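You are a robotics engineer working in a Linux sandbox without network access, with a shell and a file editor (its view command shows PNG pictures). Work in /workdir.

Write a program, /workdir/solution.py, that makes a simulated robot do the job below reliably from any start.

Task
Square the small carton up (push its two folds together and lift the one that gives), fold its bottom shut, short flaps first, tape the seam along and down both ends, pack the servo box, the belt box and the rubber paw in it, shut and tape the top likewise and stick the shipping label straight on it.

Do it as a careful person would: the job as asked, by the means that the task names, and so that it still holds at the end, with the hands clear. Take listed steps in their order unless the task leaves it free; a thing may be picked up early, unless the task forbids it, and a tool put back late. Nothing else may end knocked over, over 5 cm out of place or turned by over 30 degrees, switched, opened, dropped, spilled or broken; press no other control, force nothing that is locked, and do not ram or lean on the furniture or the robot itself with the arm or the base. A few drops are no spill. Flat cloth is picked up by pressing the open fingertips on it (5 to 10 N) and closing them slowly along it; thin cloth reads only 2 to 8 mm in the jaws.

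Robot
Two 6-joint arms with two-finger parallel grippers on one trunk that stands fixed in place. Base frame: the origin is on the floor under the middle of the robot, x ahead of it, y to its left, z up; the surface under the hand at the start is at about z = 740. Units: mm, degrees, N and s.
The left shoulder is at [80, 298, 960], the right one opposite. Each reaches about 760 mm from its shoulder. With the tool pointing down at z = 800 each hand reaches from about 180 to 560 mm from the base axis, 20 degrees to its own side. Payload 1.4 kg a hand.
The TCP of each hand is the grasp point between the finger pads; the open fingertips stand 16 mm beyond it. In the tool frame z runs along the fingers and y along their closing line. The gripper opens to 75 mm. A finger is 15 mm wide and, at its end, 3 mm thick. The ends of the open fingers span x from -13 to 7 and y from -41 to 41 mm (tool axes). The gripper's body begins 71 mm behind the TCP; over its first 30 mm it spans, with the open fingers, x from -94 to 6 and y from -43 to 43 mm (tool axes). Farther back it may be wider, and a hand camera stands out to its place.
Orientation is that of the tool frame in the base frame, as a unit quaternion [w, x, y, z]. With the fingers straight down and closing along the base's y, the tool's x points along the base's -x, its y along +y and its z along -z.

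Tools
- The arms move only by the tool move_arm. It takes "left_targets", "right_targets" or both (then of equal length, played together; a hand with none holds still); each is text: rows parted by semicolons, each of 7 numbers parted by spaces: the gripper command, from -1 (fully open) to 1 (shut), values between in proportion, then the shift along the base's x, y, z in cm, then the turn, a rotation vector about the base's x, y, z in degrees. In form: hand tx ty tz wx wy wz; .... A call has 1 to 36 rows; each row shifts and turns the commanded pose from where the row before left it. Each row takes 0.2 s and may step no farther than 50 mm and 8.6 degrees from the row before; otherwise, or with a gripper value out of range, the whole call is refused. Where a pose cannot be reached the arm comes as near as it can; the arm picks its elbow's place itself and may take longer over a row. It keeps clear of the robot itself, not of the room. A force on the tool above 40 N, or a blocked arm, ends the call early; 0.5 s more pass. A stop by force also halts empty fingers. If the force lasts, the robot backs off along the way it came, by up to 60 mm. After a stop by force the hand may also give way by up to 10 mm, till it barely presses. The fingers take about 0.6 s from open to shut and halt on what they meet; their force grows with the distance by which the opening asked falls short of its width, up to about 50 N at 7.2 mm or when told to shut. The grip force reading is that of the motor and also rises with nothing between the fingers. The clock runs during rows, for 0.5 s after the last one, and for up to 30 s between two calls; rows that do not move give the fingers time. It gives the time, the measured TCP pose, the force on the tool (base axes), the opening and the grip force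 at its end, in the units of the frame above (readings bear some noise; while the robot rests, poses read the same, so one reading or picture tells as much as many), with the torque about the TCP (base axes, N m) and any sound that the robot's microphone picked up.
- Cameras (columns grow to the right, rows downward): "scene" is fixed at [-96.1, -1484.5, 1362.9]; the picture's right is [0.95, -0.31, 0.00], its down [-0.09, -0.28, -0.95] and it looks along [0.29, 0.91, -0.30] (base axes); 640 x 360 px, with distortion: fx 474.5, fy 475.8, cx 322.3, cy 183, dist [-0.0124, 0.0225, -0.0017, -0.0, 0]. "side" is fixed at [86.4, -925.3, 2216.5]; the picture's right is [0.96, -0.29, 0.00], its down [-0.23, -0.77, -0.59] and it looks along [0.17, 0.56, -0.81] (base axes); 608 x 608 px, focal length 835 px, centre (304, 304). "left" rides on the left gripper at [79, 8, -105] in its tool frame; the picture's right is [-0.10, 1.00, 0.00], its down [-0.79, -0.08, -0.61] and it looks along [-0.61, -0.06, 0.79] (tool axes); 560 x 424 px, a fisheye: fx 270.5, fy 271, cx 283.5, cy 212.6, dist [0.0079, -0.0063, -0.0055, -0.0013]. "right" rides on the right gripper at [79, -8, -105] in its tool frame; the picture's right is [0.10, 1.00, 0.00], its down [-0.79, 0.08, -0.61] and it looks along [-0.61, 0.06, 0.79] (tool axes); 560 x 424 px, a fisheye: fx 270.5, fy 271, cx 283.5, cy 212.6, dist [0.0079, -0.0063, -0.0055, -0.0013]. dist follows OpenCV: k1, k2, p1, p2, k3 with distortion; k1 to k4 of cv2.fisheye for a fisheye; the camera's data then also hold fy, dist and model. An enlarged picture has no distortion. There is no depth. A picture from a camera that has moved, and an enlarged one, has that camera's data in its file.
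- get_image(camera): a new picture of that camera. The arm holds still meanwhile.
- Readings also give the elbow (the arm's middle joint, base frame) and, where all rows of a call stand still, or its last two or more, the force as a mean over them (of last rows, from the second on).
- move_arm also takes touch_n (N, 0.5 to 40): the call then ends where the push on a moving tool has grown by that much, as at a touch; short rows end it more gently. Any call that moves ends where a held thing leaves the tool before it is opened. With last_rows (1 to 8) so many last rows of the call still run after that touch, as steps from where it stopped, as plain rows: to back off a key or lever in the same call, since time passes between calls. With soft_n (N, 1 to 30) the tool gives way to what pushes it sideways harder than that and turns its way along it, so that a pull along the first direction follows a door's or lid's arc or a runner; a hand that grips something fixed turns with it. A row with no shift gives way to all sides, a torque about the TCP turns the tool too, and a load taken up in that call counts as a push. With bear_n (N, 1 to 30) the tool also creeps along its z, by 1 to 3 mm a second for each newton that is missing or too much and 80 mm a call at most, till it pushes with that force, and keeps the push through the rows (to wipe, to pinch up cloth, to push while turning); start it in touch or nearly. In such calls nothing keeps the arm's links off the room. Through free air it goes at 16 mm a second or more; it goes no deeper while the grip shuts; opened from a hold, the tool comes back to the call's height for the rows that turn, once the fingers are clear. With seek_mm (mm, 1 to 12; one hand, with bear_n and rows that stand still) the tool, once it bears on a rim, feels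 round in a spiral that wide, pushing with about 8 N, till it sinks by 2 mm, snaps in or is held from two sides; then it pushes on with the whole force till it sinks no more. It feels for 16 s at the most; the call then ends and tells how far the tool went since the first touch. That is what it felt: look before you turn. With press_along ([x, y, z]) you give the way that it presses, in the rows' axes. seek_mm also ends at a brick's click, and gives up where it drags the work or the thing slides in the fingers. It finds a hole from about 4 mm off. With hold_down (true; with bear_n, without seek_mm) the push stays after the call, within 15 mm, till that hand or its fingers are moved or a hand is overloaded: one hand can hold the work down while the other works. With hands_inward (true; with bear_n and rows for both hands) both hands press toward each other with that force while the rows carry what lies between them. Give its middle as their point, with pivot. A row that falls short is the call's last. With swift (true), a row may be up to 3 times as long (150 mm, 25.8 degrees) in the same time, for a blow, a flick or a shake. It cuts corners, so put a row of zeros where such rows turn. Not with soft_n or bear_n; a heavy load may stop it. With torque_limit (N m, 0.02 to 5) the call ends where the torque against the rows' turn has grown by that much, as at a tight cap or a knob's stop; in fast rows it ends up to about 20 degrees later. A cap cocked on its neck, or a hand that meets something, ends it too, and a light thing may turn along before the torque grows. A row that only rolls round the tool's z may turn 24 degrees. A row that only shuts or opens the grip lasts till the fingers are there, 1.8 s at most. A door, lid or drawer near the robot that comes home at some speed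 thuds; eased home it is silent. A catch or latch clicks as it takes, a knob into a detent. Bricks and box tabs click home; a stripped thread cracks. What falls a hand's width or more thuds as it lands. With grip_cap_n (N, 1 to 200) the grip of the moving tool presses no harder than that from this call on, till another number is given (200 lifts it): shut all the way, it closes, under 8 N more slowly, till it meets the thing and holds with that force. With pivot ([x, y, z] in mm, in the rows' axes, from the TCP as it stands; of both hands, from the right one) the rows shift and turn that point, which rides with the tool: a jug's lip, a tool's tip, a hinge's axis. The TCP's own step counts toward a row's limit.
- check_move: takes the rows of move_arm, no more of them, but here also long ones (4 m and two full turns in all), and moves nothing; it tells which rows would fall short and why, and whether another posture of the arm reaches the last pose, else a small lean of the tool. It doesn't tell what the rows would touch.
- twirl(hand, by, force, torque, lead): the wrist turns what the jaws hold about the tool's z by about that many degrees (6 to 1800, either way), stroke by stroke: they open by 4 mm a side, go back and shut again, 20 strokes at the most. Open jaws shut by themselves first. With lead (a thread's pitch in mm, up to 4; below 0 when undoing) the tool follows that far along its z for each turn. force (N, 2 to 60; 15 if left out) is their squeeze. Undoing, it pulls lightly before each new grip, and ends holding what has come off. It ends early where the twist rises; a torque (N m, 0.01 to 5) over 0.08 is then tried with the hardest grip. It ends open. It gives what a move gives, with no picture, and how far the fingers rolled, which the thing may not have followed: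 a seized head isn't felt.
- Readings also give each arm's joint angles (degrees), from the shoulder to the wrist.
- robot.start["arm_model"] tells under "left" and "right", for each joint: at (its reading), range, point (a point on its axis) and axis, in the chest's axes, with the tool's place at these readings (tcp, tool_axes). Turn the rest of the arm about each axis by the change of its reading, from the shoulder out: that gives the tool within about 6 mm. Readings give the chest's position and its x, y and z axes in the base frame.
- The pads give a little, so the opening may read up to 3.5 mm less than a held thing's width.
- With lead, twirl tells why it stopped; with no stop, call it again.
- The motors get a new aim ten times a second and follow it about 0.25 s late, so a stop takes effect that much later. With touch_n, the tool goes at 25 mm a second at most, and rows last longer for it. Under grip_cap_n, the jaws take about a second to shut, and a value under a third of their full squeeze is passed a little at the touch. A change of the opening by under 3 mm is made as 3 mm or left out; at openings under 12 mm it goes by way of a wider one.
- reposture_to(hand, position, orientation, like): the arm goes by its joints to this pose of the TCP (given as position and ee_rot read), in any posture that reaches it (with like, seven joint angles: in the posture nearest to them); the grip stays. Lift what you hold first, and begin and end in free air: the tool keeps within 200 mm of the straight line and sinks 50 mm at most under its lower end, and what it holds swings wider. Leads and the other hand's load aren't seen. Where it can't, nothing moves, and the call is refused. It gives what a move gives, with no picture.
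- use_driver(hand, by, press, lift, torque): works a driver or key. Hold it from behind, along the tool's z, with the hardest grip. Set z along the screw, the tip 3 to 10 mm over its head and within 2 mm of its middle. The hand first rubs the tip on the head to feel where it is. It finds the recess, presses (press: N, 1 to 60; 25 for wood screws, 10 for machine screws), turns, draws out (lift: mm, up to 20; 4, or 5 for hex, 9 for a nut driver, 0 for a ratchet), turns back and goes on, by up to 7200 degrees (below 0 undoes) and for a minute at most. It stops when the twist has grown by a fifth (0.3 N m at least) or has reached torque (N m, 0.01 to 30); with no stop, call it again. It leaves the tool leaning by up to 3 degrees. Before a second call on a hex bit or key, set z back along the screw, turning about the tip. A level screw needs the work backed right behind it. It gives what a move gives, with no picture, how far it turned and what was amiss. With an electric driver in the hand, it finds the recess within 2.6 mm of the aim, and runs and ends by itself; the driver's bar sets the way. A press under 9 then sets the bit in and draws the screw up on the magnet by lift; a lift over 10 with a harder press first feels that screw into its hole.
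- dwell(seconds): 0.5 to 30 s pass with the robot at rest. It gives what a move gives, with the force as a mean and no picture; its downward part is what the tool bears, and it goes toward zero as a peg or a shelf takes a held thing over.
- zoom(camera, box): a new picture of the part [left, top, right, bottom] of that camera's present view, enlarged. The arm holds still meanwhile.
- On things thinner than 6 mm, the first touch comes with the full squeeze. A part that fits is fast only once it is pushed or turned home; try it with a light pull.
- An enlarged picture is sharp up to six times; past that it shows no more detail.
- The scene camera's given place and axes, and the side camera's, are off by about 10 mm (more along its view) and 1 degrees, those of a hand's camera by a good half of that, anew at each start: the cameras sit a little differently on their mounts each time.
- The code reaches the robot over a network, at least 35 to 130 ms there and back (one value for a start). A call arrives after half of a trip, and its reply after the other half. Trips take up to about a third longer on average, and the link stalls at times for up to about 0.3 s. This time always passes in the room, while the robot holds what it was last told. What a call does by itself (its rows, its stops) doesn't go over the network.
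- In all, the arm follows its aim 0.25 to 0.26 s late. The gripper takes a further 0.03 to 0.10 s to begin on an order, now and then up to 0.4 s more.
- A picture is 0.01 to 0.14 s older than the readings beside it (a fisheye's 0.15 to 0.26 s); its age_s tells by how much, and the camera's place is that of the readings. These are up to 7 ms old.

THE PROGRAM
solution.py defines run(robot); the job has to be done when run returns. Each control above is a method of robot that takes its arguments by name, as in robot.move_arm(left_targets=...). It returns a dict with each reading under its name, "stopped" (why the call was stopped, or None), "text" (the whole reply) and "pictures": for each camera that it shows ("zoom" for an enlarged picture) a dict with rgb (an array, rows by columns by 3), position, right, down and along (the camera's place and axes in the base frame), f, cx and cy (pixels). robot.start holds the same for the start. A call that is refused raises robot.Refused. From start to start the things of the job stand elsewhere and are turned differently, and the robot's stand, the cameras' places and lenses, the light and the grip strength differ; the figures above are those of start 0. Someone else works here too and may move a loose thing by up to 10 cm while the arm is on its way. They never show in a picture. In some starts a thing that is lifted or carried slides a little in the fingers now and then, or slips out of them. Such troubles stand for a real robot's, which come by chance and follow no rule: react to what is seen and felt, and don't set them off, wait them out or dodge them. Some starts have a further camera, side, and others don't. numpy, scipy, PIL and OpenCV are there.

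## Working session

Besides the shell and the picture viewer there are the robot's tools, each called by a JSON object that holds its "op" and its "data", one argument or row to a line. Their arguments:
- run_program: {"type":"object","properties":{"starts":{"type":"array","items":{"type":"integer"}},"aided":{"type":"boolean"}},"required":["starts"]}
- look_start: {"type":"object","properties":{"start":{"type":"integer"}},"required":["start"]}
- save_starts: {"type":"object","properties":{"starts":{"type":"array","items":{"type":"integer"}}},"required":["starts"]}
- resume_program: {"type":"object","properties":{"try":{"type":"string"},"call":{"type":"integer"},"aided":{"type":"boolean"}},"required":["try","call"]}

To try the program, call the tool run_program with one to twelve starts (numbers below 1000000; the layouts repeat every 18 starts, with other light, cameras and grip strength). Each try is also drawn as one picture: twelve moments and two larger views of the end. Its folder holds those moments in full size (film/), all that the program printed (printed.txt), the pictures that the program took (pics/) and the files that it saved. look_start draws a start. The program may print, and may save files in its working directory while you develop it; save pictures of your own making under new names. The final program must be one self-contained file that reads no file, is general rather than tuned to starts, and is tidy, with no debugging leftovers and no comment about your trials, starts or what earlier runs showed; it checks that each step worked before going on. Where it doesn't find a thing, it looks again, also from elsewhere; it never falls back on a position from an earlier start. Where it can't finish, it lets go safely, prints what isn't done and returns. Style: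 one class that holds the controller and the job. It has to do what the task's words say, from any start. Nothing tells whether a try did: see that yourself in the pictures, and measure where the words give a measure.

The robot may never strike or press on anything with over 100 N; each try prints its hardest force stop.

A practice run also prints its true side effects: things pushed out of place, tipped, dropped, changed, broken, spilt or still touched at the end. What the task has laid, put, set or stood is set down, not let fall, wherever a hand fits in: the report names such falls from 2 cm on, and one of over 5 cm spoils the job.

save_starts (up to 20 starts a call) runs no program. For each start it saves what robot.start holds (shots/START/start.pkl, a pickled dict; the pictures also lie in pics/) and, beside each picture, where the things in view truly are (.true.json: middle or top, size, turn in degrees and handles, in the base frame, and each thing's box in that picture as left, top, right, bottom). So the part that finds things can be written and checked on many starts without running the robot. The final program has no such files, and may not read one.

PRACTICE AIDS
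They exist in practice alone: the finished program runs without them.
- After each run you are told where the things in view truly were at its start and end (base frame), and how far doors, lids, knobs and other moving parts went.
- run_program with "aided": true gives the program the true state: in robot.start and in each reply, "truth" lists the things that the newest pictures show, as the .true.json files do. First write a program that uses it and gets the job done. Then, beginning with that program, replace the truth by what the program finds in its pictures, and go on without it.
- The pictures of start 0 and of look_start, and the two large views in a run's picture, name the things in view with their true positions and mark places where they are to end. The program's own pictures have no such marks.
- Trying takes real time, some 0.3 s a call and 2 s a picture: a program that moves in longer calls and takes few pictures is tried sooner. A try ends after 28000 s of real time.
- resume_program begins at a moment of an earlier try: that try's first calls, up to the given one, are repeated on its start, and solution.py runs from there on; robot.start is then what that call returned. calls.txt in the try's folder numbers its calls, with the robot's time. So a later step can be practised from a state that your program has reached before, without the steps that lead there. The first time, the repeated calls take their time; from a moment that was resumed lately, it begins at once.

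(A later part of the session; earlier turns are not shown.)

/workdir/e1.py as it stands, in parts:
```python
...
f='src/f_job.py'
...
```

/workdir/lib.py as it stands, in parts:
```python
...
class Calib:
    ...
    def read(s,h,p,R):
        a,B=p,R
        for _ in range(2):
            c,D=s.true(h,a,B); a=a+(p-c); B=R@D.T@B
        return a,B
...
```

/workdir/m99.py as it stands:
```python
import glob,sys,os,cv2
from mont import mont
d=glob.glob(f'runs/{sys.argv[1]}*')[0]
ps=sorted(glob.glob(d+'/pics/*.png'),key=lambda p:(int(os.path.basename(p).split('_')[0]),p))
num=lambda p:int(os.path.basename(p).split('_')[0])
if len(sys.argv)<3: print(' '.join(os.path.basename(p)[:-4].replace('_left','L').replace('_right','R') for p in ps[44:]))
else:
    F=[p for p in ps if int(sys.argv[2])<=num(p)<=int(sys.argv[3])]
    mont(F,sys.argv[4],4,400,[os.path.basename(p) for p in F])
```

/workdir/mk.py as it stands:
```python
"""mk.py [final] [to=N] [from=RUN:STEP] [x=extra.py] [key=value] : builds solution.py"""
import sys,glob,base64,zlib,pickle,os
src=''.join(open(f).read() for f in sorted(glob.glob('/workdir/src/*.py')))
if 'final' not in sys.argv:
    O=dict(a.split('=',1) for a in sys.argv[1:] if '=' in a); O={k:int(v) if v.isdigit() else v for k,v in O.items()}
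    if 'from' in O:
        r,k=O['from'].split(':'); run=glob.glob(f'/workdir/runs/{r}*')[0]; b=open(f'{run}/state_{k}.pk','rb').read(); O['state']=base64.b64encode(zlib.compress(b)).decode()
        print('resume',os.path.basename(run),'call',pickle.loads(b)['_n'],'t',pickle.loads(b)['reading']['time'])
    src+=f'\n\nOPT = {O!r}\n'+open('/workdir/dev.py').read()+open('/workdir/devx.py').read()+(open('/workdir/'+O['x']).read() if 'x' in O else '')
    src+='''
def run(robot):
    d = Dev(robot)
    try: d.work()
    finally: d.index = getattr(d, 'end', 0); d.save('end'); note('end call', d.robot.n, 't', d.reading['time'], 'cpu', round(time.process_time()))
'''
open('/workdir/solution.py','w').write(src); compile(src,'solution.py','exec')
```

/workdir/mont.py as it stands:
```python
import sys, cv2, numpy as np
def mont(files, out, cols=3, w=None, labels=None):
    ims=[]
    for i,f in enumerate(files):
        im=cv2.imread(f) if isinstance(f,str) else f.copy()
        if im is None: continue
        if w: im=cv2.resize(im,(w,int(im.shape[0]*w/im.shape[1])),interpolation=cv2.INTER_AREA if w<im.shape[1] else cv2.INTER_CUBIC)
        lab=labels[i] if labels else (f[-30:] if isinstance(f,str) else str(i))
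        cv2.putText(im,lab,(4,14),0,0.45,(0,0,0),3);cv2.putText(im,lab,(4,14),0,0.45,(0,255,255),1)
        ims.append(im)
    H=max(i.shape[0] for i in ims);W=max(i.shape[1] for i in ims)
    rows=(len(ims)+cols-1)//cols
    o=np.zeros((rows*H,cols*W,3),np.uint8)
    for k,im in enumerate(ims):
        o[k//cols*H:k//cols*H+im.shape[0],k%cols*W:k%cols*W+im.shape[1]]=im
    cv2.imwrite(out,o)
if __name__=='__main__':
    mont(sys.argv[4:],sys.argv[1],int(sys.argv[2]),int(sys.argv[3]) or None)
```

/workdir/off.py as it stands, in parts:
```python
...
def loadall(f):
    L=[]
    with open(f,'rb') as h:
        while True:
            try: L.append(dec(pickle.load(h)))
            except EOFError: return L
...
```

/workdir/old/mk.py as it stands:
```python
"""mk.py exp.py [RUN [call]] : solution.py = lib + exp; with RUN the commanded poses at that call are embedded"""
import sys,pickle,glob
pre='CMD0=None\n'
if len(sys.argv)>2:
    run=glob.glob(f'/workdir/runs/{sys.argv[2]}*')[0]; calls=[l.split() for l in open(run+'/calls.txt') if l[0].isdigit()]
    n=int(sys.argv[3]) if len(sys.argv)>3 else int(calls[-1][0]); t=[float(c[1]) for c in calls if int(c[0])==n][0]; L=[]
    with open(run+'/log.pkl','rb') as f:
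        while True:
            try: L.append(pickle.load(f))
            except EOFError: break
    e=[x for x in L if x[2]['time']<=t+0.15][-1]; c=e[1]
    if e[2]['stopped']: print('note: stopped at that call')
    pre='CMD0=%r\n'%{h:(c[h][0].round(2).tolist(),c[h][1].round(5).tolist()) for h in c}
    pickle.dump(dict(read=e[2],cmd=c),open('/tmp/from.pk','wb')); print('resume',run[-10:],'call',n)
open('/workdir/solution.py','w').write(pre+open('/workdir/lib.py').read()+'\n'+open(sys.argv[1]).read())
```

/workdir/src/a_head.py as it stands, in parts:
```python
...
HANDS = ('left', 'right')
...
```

```bash
cd /workdir; for s in 178 183 184; do python3 m99.py 111_start$s; echo; done; grep -v "move_arm$\|get_image$" runs/111_start178/calls.txt | head -20;  python3 m110.py v/a.png 111_start1{78,79,80,81}; python3 m110.py v/b.png 111_start18{2,3,4,5}; python3 m110.py v/c.png 111_start18{6,7,8,9}
```

```text
267L 268R 284L 285R 305L 306R 325L 326R 337R 339R 341R 354R 407R 410L 411R 413L 415R 432L 433R 454L 455R 470L 471R 486L 487R 491L 493L 496L 500L 516L 520L 521R 524L 528L 547L 551L 552R 555L 559L 576L 578L 581L 582R 597L 598R 627L 628R 648L 649R 672L 673R 689L 690R 709L 710R 729L 730R 741R 743R 745R 755R 805R 808L 809R 811L 813R 815L 833L 834R 838L 871L 872R 875L 877R 896R

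280L 281R 297L 298R 318L 319R 338L 339R 349R 351R 353R 365R 418R 421L 422R 424L 426R 444L 445R 466L 467R 481L 482R 494L 495R 497L 500L 505L 522L 525L 526R 529L 534L 544L 548L 565L 569L 570R 573L 578L 595L 599L 600R 612L 613R 642L 643R 664L 665R 688L 689R 705L 706R 725L 726R 747L 748R 758R 760R 762R 773R 826R 829L 830R 832L 834R 836L 852L 853R 858L 892L 893R 895L 897R 910R

261L 262R 286L 287R 312L 313R 329L 330R 350L 351R 371L 372R 383R 385R 387R 400R 451R 455L 456R 466R 468R 470R 481R 531R 536L 537R 539L 541R 557L 558R 578L 579R 593L 594R 607L 608R 611L 614L 620L 636L 639L 640R 643L 647L 665L 668L 669R 672L 676L 694L 697L 698R 710L 711R 740L 741R 762L 763R 785L 786R 802L 803R 821L 822R 840L 841R 852R 854R 856R 866R 915R 919L 920R 922L 925R 927L 944L 945R 950L 990L 991R 993L 995R 1010R

87 235.3 s reposture_to
108 275.8 s dwell
180 441.1 s dwell
200 486.7 s dwell
221 530.8 s dwell
260 612.5 s dwell
279 648.0 s dwell
442 977.4 s reposture_to
497 1082.5 s reposture_to
569 1229.2 s dwell
589 1273.2 s dwell
610 1313.5 s dwell
649 1392.1 s dwell
668 1425.1 s dwell
773 1645.3 s reposture_to
811 1732.8 s reposture_to
836 1777.5 s reposture_to
```

View /workdir/v/a.png

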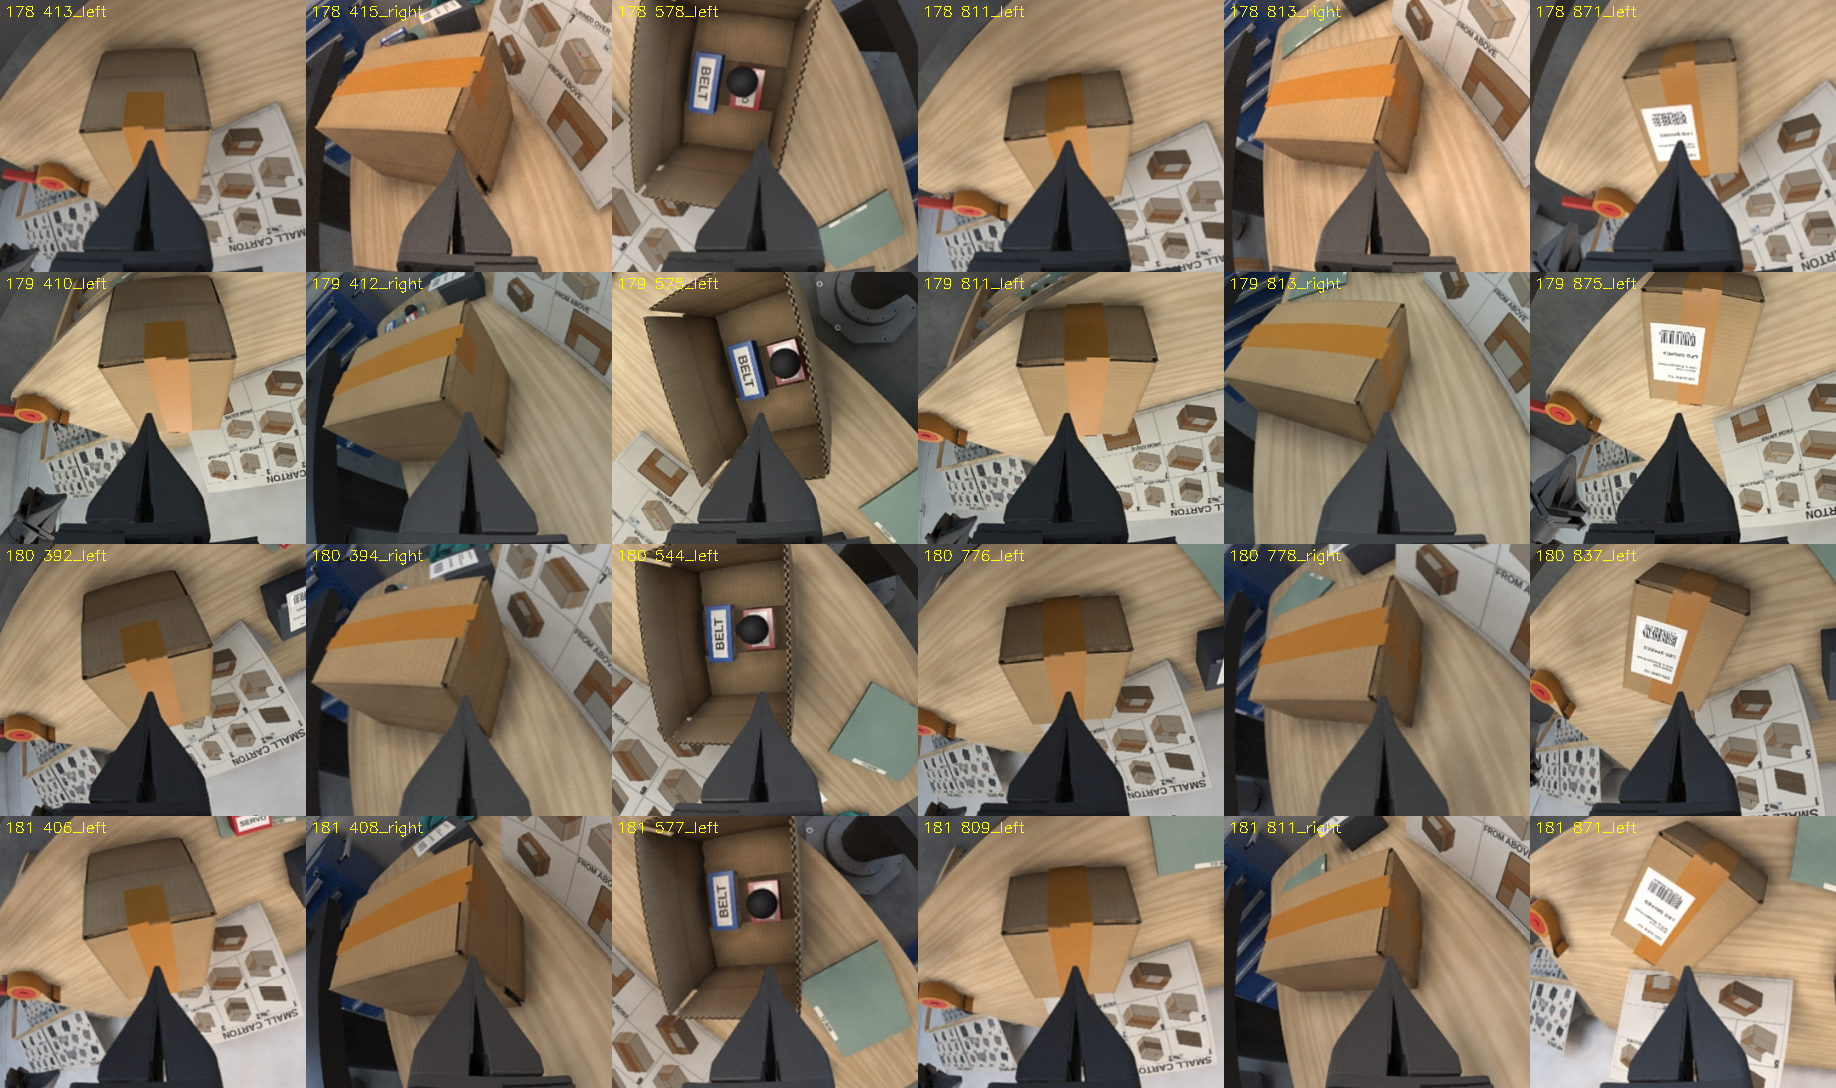

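```bash
cd /workdir && ls runs/111_start178 runs/111_start178/film; python3 - <<'E'
for r in ('111_start178',):
    L=[l.split() for l in open(f'runs/{r}/calls.txt')]
    t=0; out=[]
    for l in L:
        d=float(l[1])-t; t=float(l[1]); out.append(f"{l[0]}:{'P' if l[3]=='get_image' else 'D' if l[3]=='dwell' else 'R' if l[3].startswith('rep') else ''}{d:.1f}")
    print(' '.join(out[495:525])); print(' '.join(out[752:]))
E
sed -n '/def take_label/,/def steps/p' src/f_job.py; sed -n '/def withdraw/,/def attempt/p;/def gun_aim/,/def drag_sheet/p' src/f_job.py
```

```text
runs/111_start178:
calls.txt
film
film.png
pics
printed.txt
solution.py

runs/111_start178/film:
00_0s.png
01_45s.png
02_133s.png
03_197s.png
04_283s.png
05_409s.png
06_630s.png
07_876s.png
08_1086s.png
09_1273s.png
10_1566s.png
11_1778s.png
496:2.2 497:R0.8 498:P0.0 499:3.6 500:3.0 501:P0.1 502:P0.1 503:10.2 504:4.2 505:P0.1 506:4.5 507:1.0 508:0.8 509:P0.1 510:1.6 511:0.8 512:1.4 513:1.0 514:2.8 515:2.6 516:7.6 517:0.8 518:2.0 519:2.1 520:1.7 521:1.9 522:1.0 523:4.2 524:2.8 525:P0.1
753:5.0 754:P0.1 755:5.2 756:P0.1 757:7.3 758:P0.1 759:7.1 760:7.9 761:2.2 762:1.7 763:0.8 764:2.8 765:1.0 766:1.0 767:1.5 768:1.0 769:2.2 770:1.0 771:2.2 772:3.7 773:R0.8 774:4.0 775:P0.1 776:P0.1 777:8.4 778:1.8 779:1.6 780:P0.1 781:1.1 782:0.8 783:1.6 784:0.8 785:1.1 786:5.4 787:5.2 788:3.4 789:1.0 790:0.8 791:1.0 792:1.2 793:1.2 794:1.2 795:1.2 796:1.2 797:2.2 798:1.0 799:1.2 800:1.0 801:4.8 802:7.2 803:1.2 804:1.1 805:1.5 806:1.2 807:7.8 808:6.6 809:2.6 810:3.0 811:R0.8 812:2.6 813:P0.1 814:P0.1 815:5.5 816:P0.1 817:5.8 818:P0.1 819:1.8 820:0.8 821:0.8 822:0.8 823:1.0 824:1.0 825:1.0 826:0.8 827:1.0 828:7.8 829:0.8 830:2.2 831:0.9 832:1.3 833:0.9 834:2.2 835:4.5 836:R0.8 837:P0.1
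    def take_label(self):
        """Pinch the end of the label that stands out over the feeder, and peel the label off."""
        frame = self.sights[LABEL.name]
        self.opening['left'] = 30
        self.choose_slant(frame)
        self.travel(left=self.label_aim(frame, -110, 85, 35))
        self.settle(3, turn_gain=0.7, left=self.label_aim(frame, -95, 25))
        frame = self.label_on_feeder(frame)
        if frame is None:
            raise RuntimeError('the label is no longer where it was')
        self.settle(1.5, turn_gain=0.7, left=self.label_aim(frame, -75, 0))
        self.settle(1.5, 8, 0.7, left=self.label_aim(frame, -43, 0))
        self.grip('left', SHUT)
        self.drive(6, gain=0, left=[self.label_aim(frame, x, z) for x, z in ((-47, 14), (-93, 45), (-133, 95))])
        hanging = at(frame, *vec([25, -18, -12], [25, 18, -12], [62, -18, -46], [62, 18, -46]).T)
        self.carries('left', np.c_[local(self.label_aim(frame, 0, 0), hanging) + TIP, np.full(4, 26)], self.lay_label)

    def lay_label(self):
        """Lay the label down from its hanging end on, press it on with the right hand, and rub it down."""
        place = self.label_place()
        R = axes(way(place, -0.3, 0.45, -1), -place.R[:, 0])

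        def finger(x, y, z, force=0):
            return Aim(at(place, x, y, z), R, force=-force * Z)
        self.opening['right'] = SHUT
        self.travel(left=self.label_aim(place, -17, 105), right=finger(100, -20, 75))
        self.settle(1.5, turn_gain=0.8, left=self.label_aim(place, -17, 85))
        self.drive(8, turn_gain=0.5, left=self.label_aim(place, -17, 70))
        for angle in (36, 28, 18, 10, 4):
            pitch = min(30, 20 + angle / 2)
            self.drive(6, gain=0.4, left=self.label_aim(place, 57 - 99.5 * cosd(angle), 99.5 * sind(angle), pitch))
        for x, z, force in ((25, 25, 0), (18, 8, 0), (18, 0, 6)):
            self.drive(gain=0.4 * (force == 0), right=finger(x, 0, z, force))
        self.carries('left', ())
        self.sights[LABEL.name] = Sight(*place, LABEL.size)
        self.grip('left', 11)
        self.drive(6, gain=0, left=[self.label_aim(place, x, z, 22) for x, z in ((-62, 12), (-92, 37), (-110, 90))])
        self.travel(left=self.holding_aim(60))
        self.hold_flap()
        strokes = [(-50, 0, 0, 5), (50, 0, 0, 5)]
        for y in (15, -25):
            strokes += [(50, y, 18), (-50, y, 18), (-50, y, 0, 5), (50, y, 0, 5)]
        self.drive(12, gain=0, right=[finger(*where) for where in strokes])
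        self.withdraw(*HANDS, back=0, up=70)

    def stick_label(self):
        def is_on():
            return norm(self.sights[LABEL.name].p - self.label_place().p) < 45

        def stick():
            self.turn_to(self.bench, WORK_YAW - 6, 6)
            self.take_label()
            self.lay_label()

        def look():
            self.see_carton()
            place = self.label_place().p
            if not (is_on() and any(self.spot(self.look('left', place, bearing, 75, 300), LABEL, place, 80)
                                    for bearing in (130, 200, 70))):
                self.see_label()
        self.see_label()
        self.insist(is_on, stick, look, tries=4)
        skew = wrap(yaw_of(self.sights[LABEL.name]) - yaw_of(self.label_place()), 180)
        if abs(skew) > 6:
            raise RuntimeError(f'it sticks {abs(skew):.0f} degrees askew')

    # ----------------------------------------------------------------------------------------------------- the job

    def steps(self):
    def withdraw(self, *hands, back=35, up=45):
        """Draw hands back along their fingers, and then up."""
        poses = {hand: self.pose(hand) for hand in hands}
        self.lag.update({hand: np.zeros(6) for hand in hands})
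        self.drive(15, gain=0, **{hand: [Aim(at(pose, 0, 0, 16 - back) + height * Z, pose.R) for height in (8, up)]
                                  for hand, pose in poses.items()})

    def release(self, hand):
        self.carries(hand, ())
        self.busy[hand], self.opening[hand] = False, min(self.width(hand) + 16, OPEN)
        self.play({hand: [self.read_pose(hand)]}, rest=1, grip_cap_n=200)
        if self.room(hand, self.joints(hand))[[0, -1]].min() < 0:
            self.withdraw(hand, up=70)

    def let_go(self):
        """After trouble: free the hands. What one of them carries is laid down, or else kept in it."""
        for hand in sorted(HANDS, key=lambda hand: hand in self.held):
            for _ in range(3):
                try:
                    self.held[hand][1]() if hand in self.held else self.release(hand)
                    break
                except (RuntimeError, self.robot.Refused) as trouble:
                    print(f'while letting go: {trouble}')

    def attempt(self, action):
    def gun_aim(self, held, pose, point=GUN_CENTRE, force=ZERO, borne=1.0, gives=ZERO):
        """The aim that holds the gun turned as the pose, with its `point` at the pose's place, and bears its weight."""
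        weight = borne * GUN_WEIGHT * Z
        return Aim(pose.p, pose.R @ held.R.T, at(held, *point), force + weight,
                   np.cross(pose.R @ (GUN_CENTRE - point), weight) / 1000, gives)

    def gun_at(self, held, place, height, borne=1.0):
        frame, grip = gun_frame(*place), local(held, ZERO)
        return self.gun_aim(held, Pose(at(frame, *grip) + height * Z, frame.R), grip, borne=borne)

    def take_gun(self, held, way_back):
        """Grip the gun's handle, after a last look from close by."""
        expected = self.gun
        self.opening['right'] = 62
        self.travel(right=self.gun_at(held, self.gun, 110, 0))
        if not self.fit_gun([self.picture('right')], [self.gun]) or gun_gap(self.gun, expected) > 24:
            raise RuntimeError('the tape gun is no longer where it was')
        self.settle(turn_gain=0.7, right=self.gun_at(held, self.gun, 42, 0))
        self.lower('right', [self.gun_at(held, self.gun, height, 0) for height in (24, 12)])
        self.settle(step=10, right=self.gun_at(held, self.gun, 0, 0))
        if abs(self.grip('right', SHUT) - 22) > 5:
            raise RuntimeError('the tape gun is not in the jaws')
        self.carries('right', np.c_[at(held, *GUN_SPHERES[:, :3].T), GUN_SPHERES[:, 3]],
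                     lambda: self.bring_gun_back(held, way_back))

    def lay_gun(self, held, place):
        """Lower the gun, which is held over its place, till the table bears it, and let go of it."""
        self.drive(7, gain=0, right=[self.gun_at(held, place, 4), self.gun_at(held, place, 0, 0)])
        self.carries('right', ())
        self.gun = place
        self.grip('right', 66)
        self.withdraw('right', back=55, up=60)

    def bring_gun_back(self, held, via):
        """Come down with the gun over a place, and carry it low from there to where it lay."""
        self.travel(right=self.gun_at(held, via, 120))
        self.settle(3, turn_gain=0.7, right=self.gun_at(held, via, 70))
        self.drive(gain=0.7, right=[self.gun_at(held, place, 25) for place in (via, self.gun)])
        self.lay_gun(held, self.gun)

    def push_gun(self, start, direction, press):
        """Move the gun by a level stroke of the fingertips, which meanwhile press down so hard."""
        outward = unit((start - SHOULDER['right']) * (X + Y))
        R = axes(mix(-Z, outward, 30), -outward)
        self.opening['right'] = 30
        self.travel(right=Aim(start + 80 * Z, R))
        self.settle(3, right=Aim(start + 20 * Z, R))
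        self.drive(7, gain=0, right=[Aim(start + gone * direction, R, force=press * (0.7 * np.sign(gone) * direction - Z))
                                     for gone in (0, 10, 50, 95)])
        self.withdraw('right', back=0, up=80)
        self.gun = self.gun + np.r_[60 * direction, 0]

    def turn_gun_over(self):
        """Lift the gun by the end of its handle, so that it swings down in the jaws, and lay it down the other way."""
        def aim(x, z, lean, tilt):
            R = frame.R @ spin(X, tilt) @ axes(mix(-Z, X, lean), X)
            return Aim(at(frame, x, -HANDLE[1], z), R, ZERO, z / 280 * GUN_WEIGHT * Z)
        self.take_gun(SWING_GRIP, self.gun)
        frame = on_table(*self.gun[:3])
        self.carries('right', ())
        self.grip('right', SHUT, grip_cap_n=22)
        self.drive(10, gain=0, right=[aim(*stage) for stage in (
            (-105, 30, 10, 0), (-90, 160, 20, 11), (-60, 280, 25, 22), (-30, 285, -12, 22), (0, 280, -52, 22),
            (20, 205, -45, 13), (60, 155, -35, 6), (90, 95, -22, 0), (105, 32, -10, 0))])
        self.gun = self.gun + (0, 0, 180, -180)
        self.grip('right', 66, grip_cap_n=200)
        self.withdraw('right', back=55, up=60)

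    def shift_gun(self, place):
        """Carry the gun, just clear of the table, toward a place as far as the best grip allows.

        If it has fallen upright or on its wrong side it is first laid right, and if it is out of reach it is drawn nearer.
        """
        frame, roll = gun_frame(*self.gun), self.gun[3]
        if abs(roll) == 90:
            return self.push_gun(at(frame, *HUB + 70 * Z) + 22 * Z, -frame.R[:, 2], 0)
        if gun_gap(self.gun, TURNOVER) < 30:
            return self.turn_gun_over()
        goal = TURNOVER if roll else place

        def course():
            return np.linspace(self.gun, np.r_[goal[:2], self.gun[2] + wrap(goal[2] - self.gun[2]), roll], 9)

        def reach(held):
            margins = [[margin_of('right', self.gun_at(held, row, height)) for height in (0, 70)] for row in course()]
            return np.cumprod(np.min(margins, 1) > 3).sum()

        def clears_leaflet(held):
            aim = self.gun_at(held, self.gun, 70)
            return box_gap(self.leaflet, *self.spheres('right', inverse('right', Pose(aim.p - aim.R @ aim.tip, aim.R))[0])) > 0
        held = max(CARRY_GRIPS[roll], key=lambda held: (reach(held) > 1 and clears_leaflet(held), reach(held)))
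        if reach(held) < 2:
            return self.push_gun(at(frame, *HUB) + 24 * Z, unit((HOIST[:3] - frame.p) * (X + Y)), 10)
        self.take_gun(held, self.gun)
        rows, carton = course()[:max(reach(held), 1)], carton_box(self.carton)
        self.gun_home = self.gun if self.gun_home is None else self.gun_home
        height = 18
        if any(box_gap(carton, at(gun_frame(*row), *GUN_SPHERES[:, :3].T), GUN_SPHERES[:, 3]) < 0 for row in rows[1:]):
            height += 2 * carton.half[2]
            self.travel(left=HOME)
        self.drive(8, gain=0, right=[self.gun_at(held, self.gun, 4), *[self.gun_at(held, row, height) for row in rows]])
        self.lay_gun(held, rows[-1])

    def move_gun(self, place, within):
        self.insist(lambda: gun_gap(self.gun, place) < within, lambda: self.shift_gun(place), self.see_gun, tries=10)

    def park_gun(self):
        self.park = self.parking_place() if self.park is None else self.park
        self.move_gun(self.park, 20)

    def return_gun(self):
        self.move_gun(self.park if self.gun_home is None else self.gun_home, 28)

    # -------------------------------------------------------------------------------------------- the flat carton

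    def drag_sheet(self):
```

View /workdir/v/b.png

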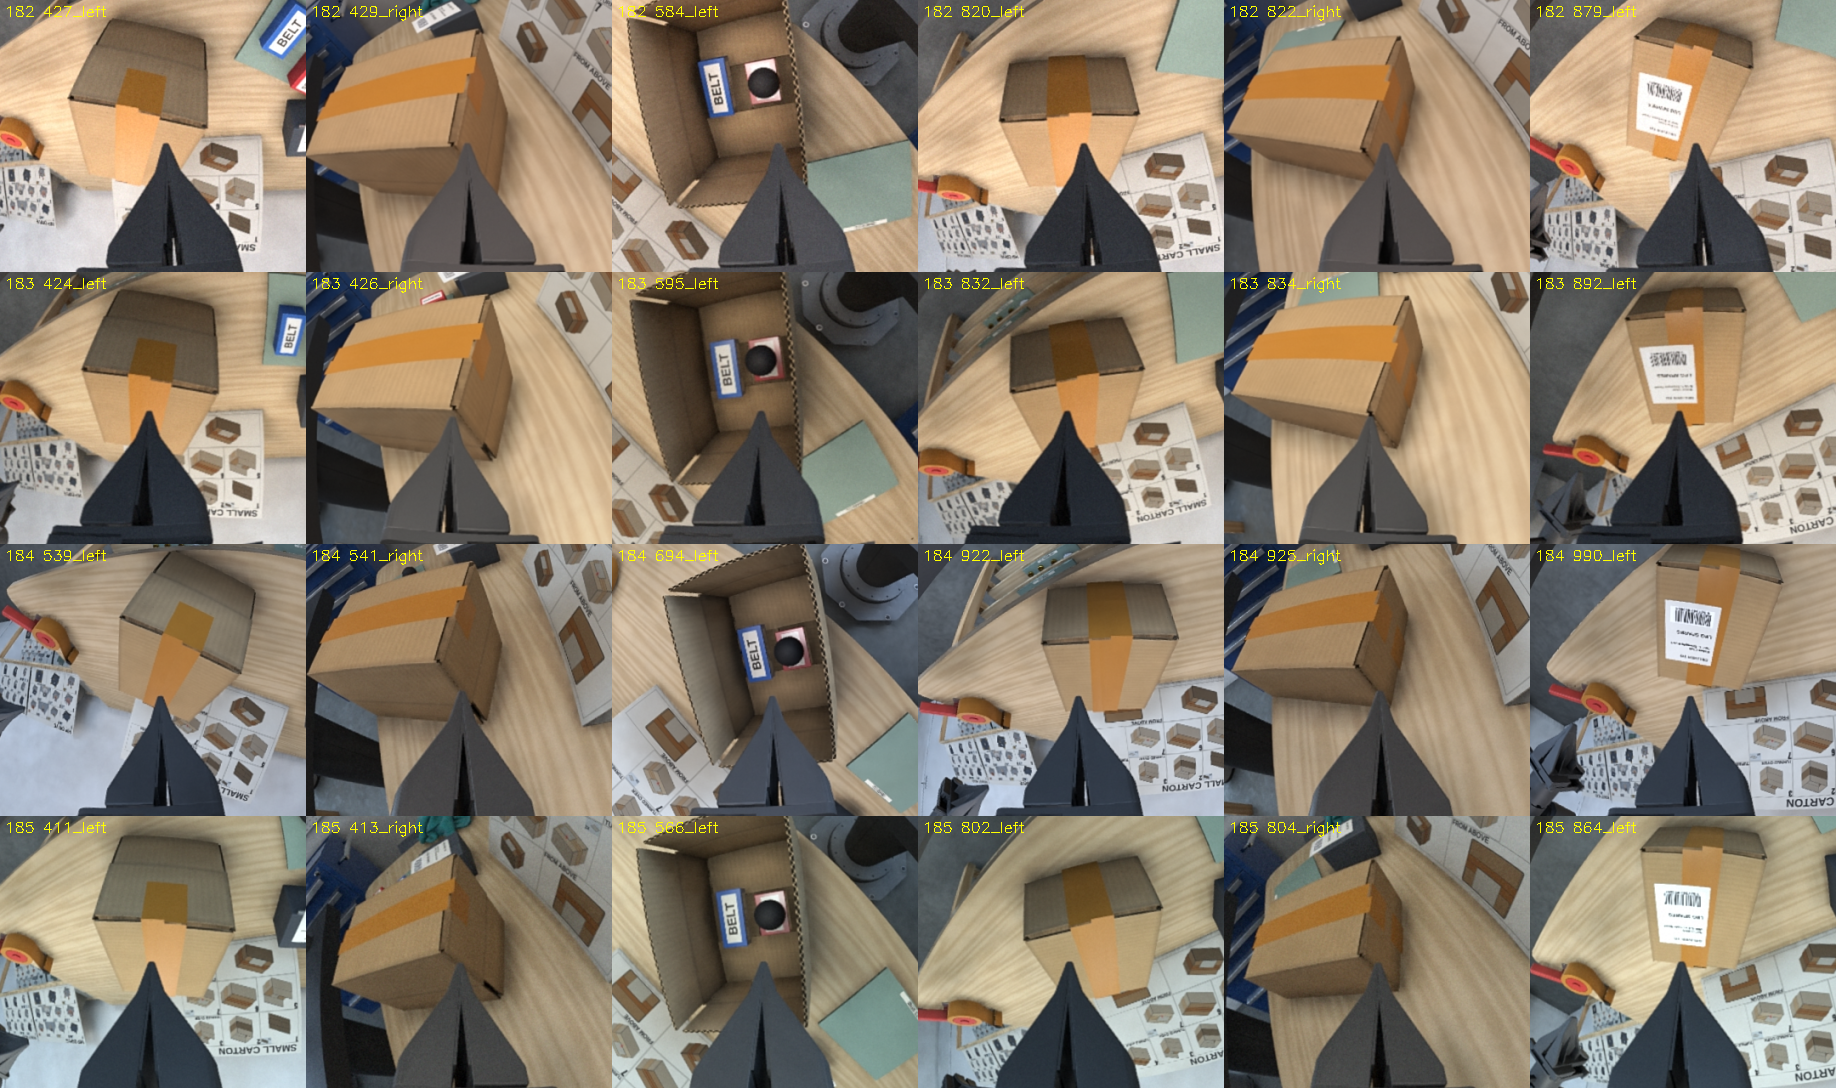

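View /workdir/v/c.png

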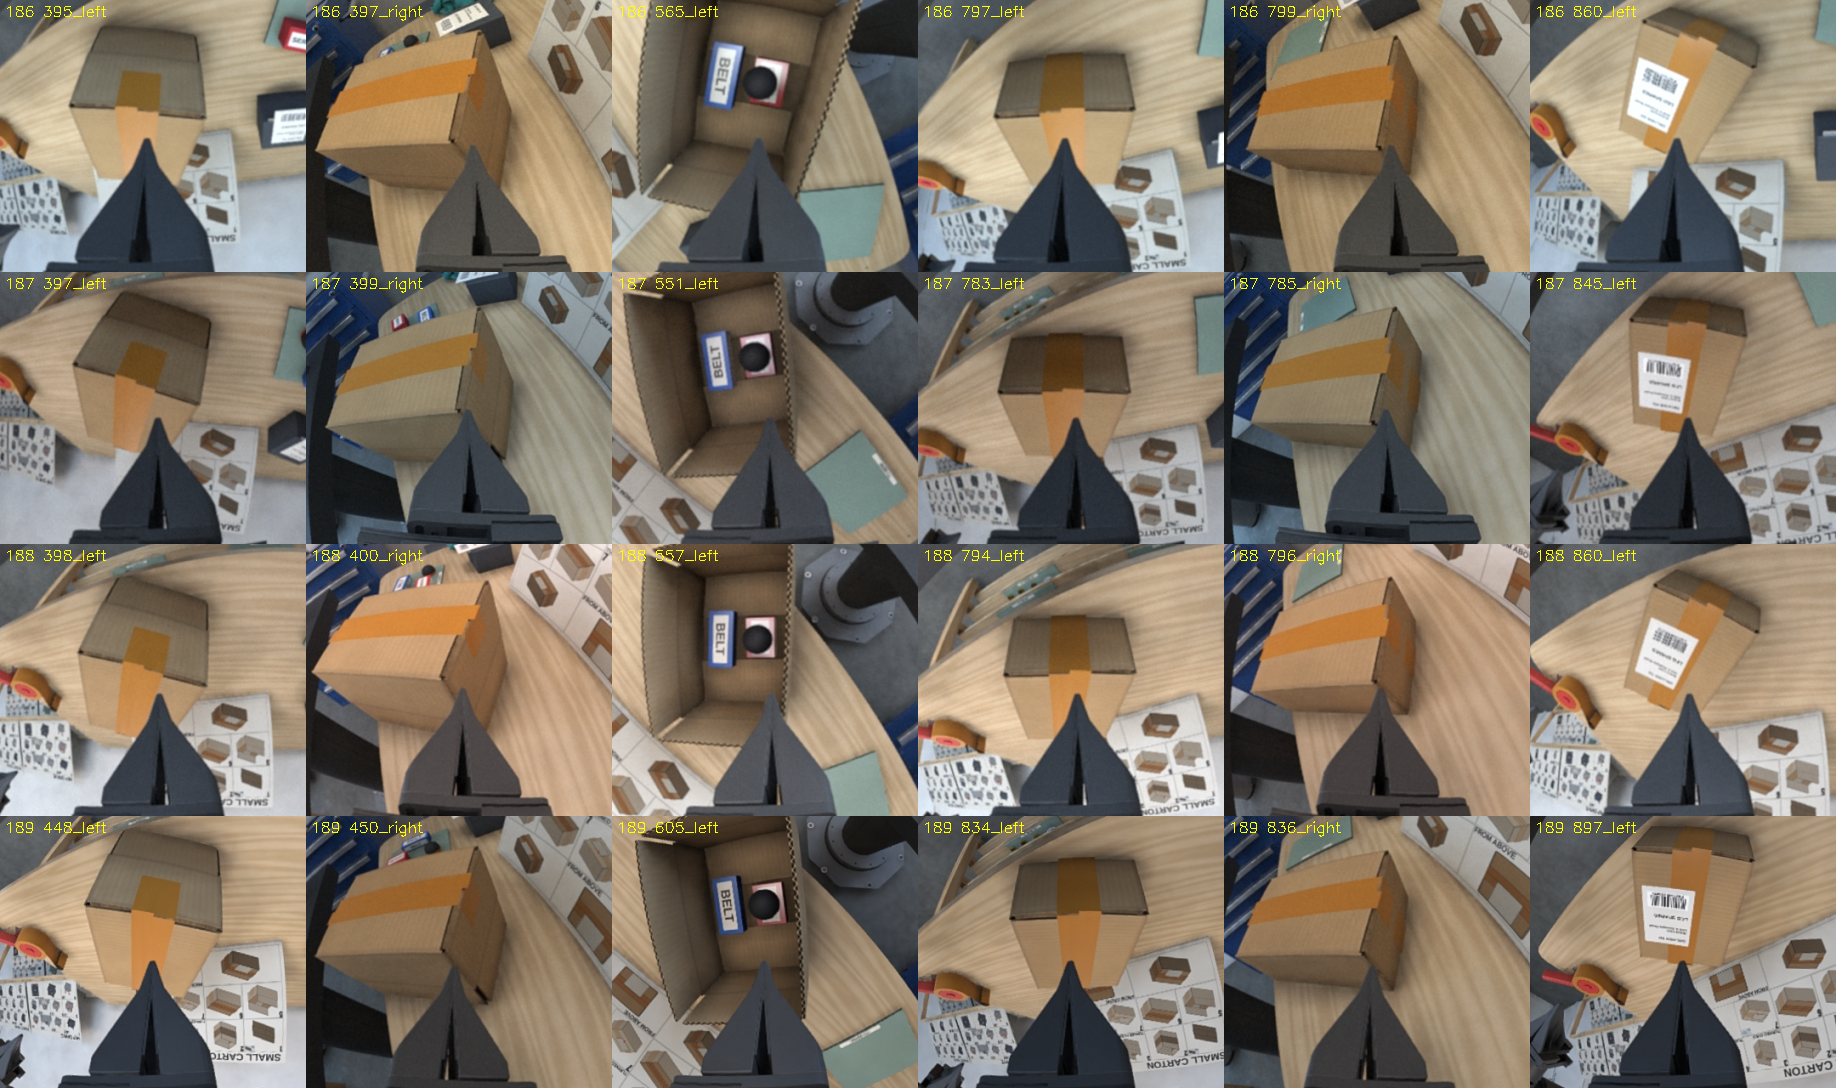

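```bash
cd /workdir && python3 - <<'E'
from mont import mont
F=[f'runs/111_start183/pics/{n}.png' for n in ('534_left','544_left')]+[f'runs/111_start184/pics/{n}.png' for n in ('455_left','456_right')]
mont(F,'v/e.png',4,360,[f[9:] for f in F])
E
python3 mk.py
```

```text
(no output)
```

View /workdir/v/e.png

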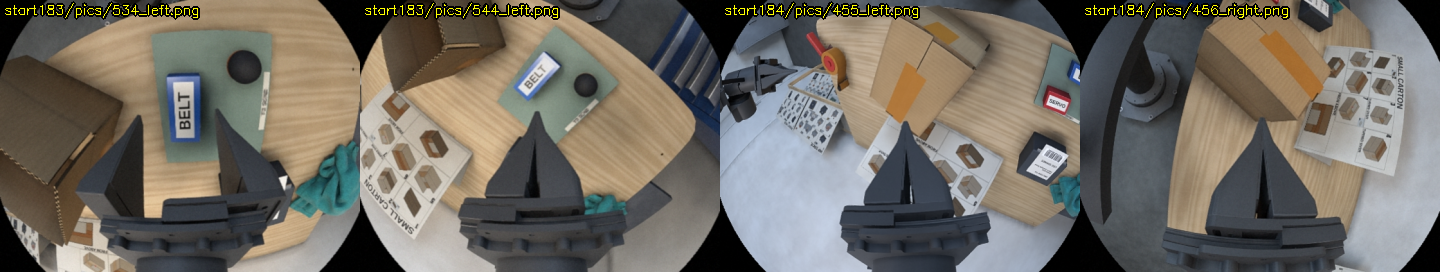

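{"op": "run_program", "data": {
  "starts": [178],
  "aided": true
}}

```text
start 178: the program ran to its end; ended at 1789 s after 866 calls; force stops 0; side effects: none; picture: runs/112_start178/film.png
truly, at the start (base frame, mm): servo box middle [294.0, 316.0, 764.0], turned 7.0 degrees; small carton inside top [391.0, 26.0, 818.0], turned -89.0 degrees; belt box middle [340.0, 402.0, 761.0], turned 2.0 degrees; rubber paw middle [397.0, 326.0, 764.0], turned -176.0 degrees; shipping label middle [507.0, 309.0, 815.0], turned -87.0 degrees; small carton front bottom flap middle [347.0, 25.0, 742.0], turned to 0.0 degrees (shut 90.0, open 0.0); small carton left bottom flap middle [350.0, 60.0, 748.0], turned to 0.0 degrees (shut 90.0, open 0.0); small carton back bottom flap middle [350.0, -125.0, 751.0], turned to 0.0 degrees (shut 90.0, open 0.0); order board middle [343.0, 358.0, 744.0], turned 4.0 degrees; small carton right bottom flap middle [355.0, -160.0, 744.0], turned to -0.0 degrees (shut 90.0, open 0.0); small carton left wall middle [432.0, 62.0, 748.0], turned to 2.0 degrees (shut 90.0, open 0.0); small carton back wall middle [437.0, -123.0, 751.0], turned to 178.0 degrees (shut 90.0, open 0.0); small carton right wall middle [438.0, -158.0, 744.0], turned to 2.0 degrees (shut 90.0, open 0.0); small carton front top flap middle [519.0, 29.0, 742.0], turned to 0.0 degrees (shut 90.0, open 0.0); small carton left top flap middle [514.0, 64.0, 748.0], turned to 0.0 degrees (shut 90.0, open 0.0); small carton back top flap middle [523.0, -121.0, 751.0], turned to 0.0 degrees (shut 90.0, open 0.0)
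truly, at the end (base frame, mm): small carton middle [476.0, -39.0, 790.0], turned -46.0 degrees; servo box middle [407.0, -110.0, 759.0], turned 136.0 degrees; small carton inside top [421.0, -93.0, 748.0], turned -46.0 degrees; belt box middle [450.0, -65.0, 760.0], turned 134.0 degrees; shipping label middle [411.0, -115.0, 840.0], turned -136.0 degrees; small carton left top flap middle [373.0, -41.0, 829.0], turned to 98.4 degrees (shut 90.0, open 0.0); small carton front top flap middle [449.0, -66.0, 838.0], turned to 90.3 degrees (shut 90.0, open 0.0); small carton back top flap middle [398.0, -124.0, 838.0], turned to 90.3 degrees (shut 90.0, open 0.0); small carton left wall middle [345.0, -15.0, 790.0], turned to 87.4 degrees (shut 90.0, open 0.0); small carton right top flap middle [474.0, -149.0, 829.0], turned to 97.5 degrees (shut 90.0, open 0.0); small carton back wall middle [370.0, -151.0, 790.0], turned to 92.6 degrees (shut 90.0, open 0.0); red tape gun middle [411.0, -387.0, 769.0], turned 2.0 degrees; small carton left bottom flap middle [373.0, -41.0, 745.0], turned to 89.7 degrees (shut 90.0, open 0.0); small carton front bottom flap middle [449.0, -66.0, 742.0], turned to 90.0 degrees (shut 90.0, open 0.0); small carton back bottom flap middle [398.0, -124.0, 742.0], turned to 90.0 degrees (shut 90.0, open 0.0); small carton right wall middle [501.0, -175.0, 790.0], turned to 87.4 degrees (shut 90.0, open 0.0)
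truly, parts that move: small carton front bottom flap turns from 90 (shut) to 0 (open) degrees: 0 at the start, -20.9 to 90.6 on the way, 90 at the end; small carton left bottom flap turns from 90 (shut) to 0 (open) degrees: 0 at the start, 0 to 170.1 on the way, 89.7 at the end; small carton back bottom flap turns from 90 (shut) to 0 (open) degrees: 0 at the start, -14.8 to 90.6 on the way, 90 at the end; small carton right bottom flap turns from 90 (shut) to 0 (open) degrees: -0 at the start, -1.6 to 170.6 on the way, 89.7 at the end; small carton left wall turns from 90 (shut) to 0 (open) degrees: 2 at the start, 2 to 135 on the way, 87.4 at the end; small carton back wall turns from 90 (shut) to 0 (open) degrees: 178 at the start, 45 to 178 on the way, 92.6 at the end; small carton right wall turns from 90 (shut) to 0 (open) degrees: 2 at the start, 2 to 135 on the way, 87.4 at the end; small carton front top flap turns from 90 (shut) to 0 (open) degrees: 0 at the start, -16.5 to 90.5 on the way, 90.3 at the end
Trouble: a move ended early: stopped in row 1 (left hand): the arm was blocked (hand on something outside); the commanded pose is now the measured one.
The carton is packed, taped and labelled.
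```

```bash
cd /workdir && cp old/final_110.py solution.py; grep -n -i "stop\|Trouble\|Error" runs/112_start178/notes.txt runs/112_start178/moves.txt | cut -c1-260 | head
```

```text
runs/112_start178/notes.txt:93:797   TROUBLE a move ended early: stopped in row 1 (left hand): the arm was blocked (hand on something outside); the commanded pose is now the measured one ['shift_carton', 'clasp', 'run_rows']
runs/112_start178/moves.txt:448:797 FAILED a move ended early: stopped in row 1 (left hand): the arm was blocked (hand on something outside); the commanded pose is now the measured one
```

```bash
cd /workdir && sed -n 438,452p runs/112_start178/moves.txt | cut -c1-250; sed -n 89,97p runs/112_start178/notes.txt | cut -c1-200; grep ^bench runs/112_start178/notes.txt; python3 - <<'E'
exec(open('/workdir/off.py').read())
C=loadall('runs/112_start178/calls.pk')
for c in C:
    if 789<=c['n']<=798 and c['name']=='move_arm':
        r=c['reply']; print(c['n'],list(c['args'])[:2],*[f"{h[0]} p{np.round(r[h+'_position'])} F{np.round(r[h+'_wrist_force'])} q{np.round(r[h+'_joint angles'])}" for h in HANDS][:1])
E
```

```text
770 bring_gun_back | r at 416 -472 832 miss 3 -1 0 lag 4 -0 -6 1 -0 -1 F -1 0 -3 w 21.9 
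771 bring_gun_back | r at 440 -589 788 miss -3 -1 -1 lag 2 -1 -6 1 -0 -1 F -3 4 -3 w 21.9 
772 lay_gun | r at 438 -591 762 miss -0 1 -0 lag 2 -1 -6 1 -0 -1 F -3 4 -0 w 21.9 
774 withdraw | r at 426 -593 852 miss 4 -6 8 lag 0 0 0 0 0 0 F 0 0 -2 w 65.6 
791 clasp | l at 294 -21 826 miss 2 2 -7 lag 2 2 -5 0 0 0 F -0 0 2 w 75.1 | r at 515 -151 827 miss 1 -3 -7 lag 1 -2 -5 0 0 0 F -4 -1 0 w 75.1 
792 clasp | l at 300 -19 816 miss 4 -5 3 lag 3 -1 -3 0 0 0 F -2 2 -0 w 75.1 | r at 505 -149 809 miss 3 0 10 lag 2 -2 -0 0 0 0 F 1 -1 -1 w 75.1 
793 clasp | l at 312 -26 823 miss -3 -0 -4 lag 3 -1 -5 0 0 0 F -5 3 1 w 75.1 | r at 501 -145 812 miss 1 -0 8 lag 2 -1 4 0 0 0 F 11 -3 -2 w 75.1 
794 clasp | l at 311 -25 823 miss -1 -2 5 lag 2 -2 -3 0 0 0 F -4 5 -4 w 75.1 | r at 499 -145 822 miss 4 0 6 lag 3 -1 7 0 0 0 F 3 -3 -3 w 75.1 
795 clasp | l at 314 -20 823 miss 1 -1 5 lag 2 -2 -0 0 0 0 F -2 -0 -3 w 75.1 | r at 493 -154 828 miss 4 -3 0 lag 3 -1 7 0 0 0 F 8 -2 -1 w 75.1 
796 clasp | l at 319 -14 824 miss 1 -2 4 lag 2 -3 2 0 0 0 F -3 2 -2 w 75.1 | r at 485 -165 828 miss 5 -3 0 lag 3 -0 7 0 0 0 F 8 -4 -1 w 75.1 
797 FAILED a move ended early: stopped in row 1 (left hand): the arm was blocked (hand on something outside); the commanded pose is now the measured one
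799 withdraw | l at 331 -29 939 miss -6 4 2 lag 0 0 0 0 0 0 F 1 -1 -1 w 75.1 
801 withdraw | r at 450 -180 937 miss 6 -3 4 lag 0 0 0 0 0 0 F -4 1 -2 w 75.1 
808 take_label | l at 395 302 841 miss -1 2 -1 lag -1 2 -1 0 -0 0 F -1 -0 2 w 30.0 
810 take_label | l at 407 309 818 miss 2 -2 1 lag 1 0 -0 0 0 -0 F -0 -0 -0 w 30.0 
784   tape seen True True
785 s16 wall 87 b 90 90 90 90 t 99 98 90 90 [461.0, -20.0, 790.0] -32.0 90
== 17 stick the label on call 785 t 1613.7 cpu 131
787   spot label True 489 311 815 4.5 (114, 76, 0) ([507.0, 309.0, 815.0], -87.0, 0)
797   TROUBLE a move ended early: stopped in row 1 (left hand): the arm was blocked (hand on something outside); the commanded pose is now the measured one ['shift_carton', 'clasp', 'run_rows']
806   carton 0.44 guess 405 -95 -46 93 90 90 90 90 fit 404 -92 -47 92 90 90 90 90 true 420 -95 -47 93 98 98 90 90 z 790 0.4s
845   carton 0.38 guess 404 -92 -47 92 90 90 90 90 fit 407 -94 -45 92 90 90 90 90 true 423 -95 -46 93 98 98 90 90 z 790 0.3s
847   spot label True 395 -114 841 -46.0 (114, 76, 0) ([411.0, -115.0, 840.0], -136.0, 0)
848 s17 wall 87 b 90 90 90 90 t 98 98 90 90 [476.0, -39.0, 790.0] -46.0 90
bench [405. -95.] gun [ 400.7 -392.6   -0.5    0. ] carton 418 -47 -88
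789 ['right_targets'] l p[316. -48. 921.] F[ 1. -2.  0.] q[ 57.   9.   0. 118.  22. 111. 109.]
790 ['right_targets'] l p[316. -48. 921.] F[ 1. -2.  0.] q[ 57.   9.   0. 118.  22. 111. 109.]
791 ['left_targets', 'right_targets'] l p[321. -54. 875.] F[-0.  0.  2.] q[ 56.  15.   0. 123.   9. 111. 109.]
792 ['left_targets', 'right_targets'] l p[327. -52. 864.] F[-2.  2. -0.] q[ 56.  17.   0. 123.   8. 111. 108.]
793 ['left_targets', 'right_targets'] l p[338. -59. 872.] F[-5.  3.  1.] q[ 55.  18.   0. 120.   9. 111. 108.]
794 ['left_targets', 'right_targets'] l p[338. -58. 872.] F[-4.  5. -4.] q[ 55.  18.   0. 120.  10. 111. 108.]
795 ['left_targets', 'right_targets'] l p[340. -55. 871.] F[-2. -0. -3.] q[ 53.  18.   0. 120.   9. 108. 101.]
796 ['left_targets', 'right_targets'] l p[344. -51. 872.] F[-3.  2. -2.] q[ 51.  17.   0. 120.   8. 104.  95.]
797 ['left_targets', 'right_targets'] l p[343. -44. 867.] F[-1. -0. -0.] q[ 49.  17.   0. 120.   8. 100.  89.]
798 ['left_targets', 'grip_cap_n'] l p[345. -46. 869.] F[ 1. -1. -1.] q[ 49.  17.   0. 120.   7. 100.  89.]
```

```bash
cd /workdir && cmp solution.py runs/111_start189/solution.py && echo same && grep -nEi "truth|open\(|pickle|trial|debug|imwrite|start [0-9]" solution.py
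```

```text
same
```

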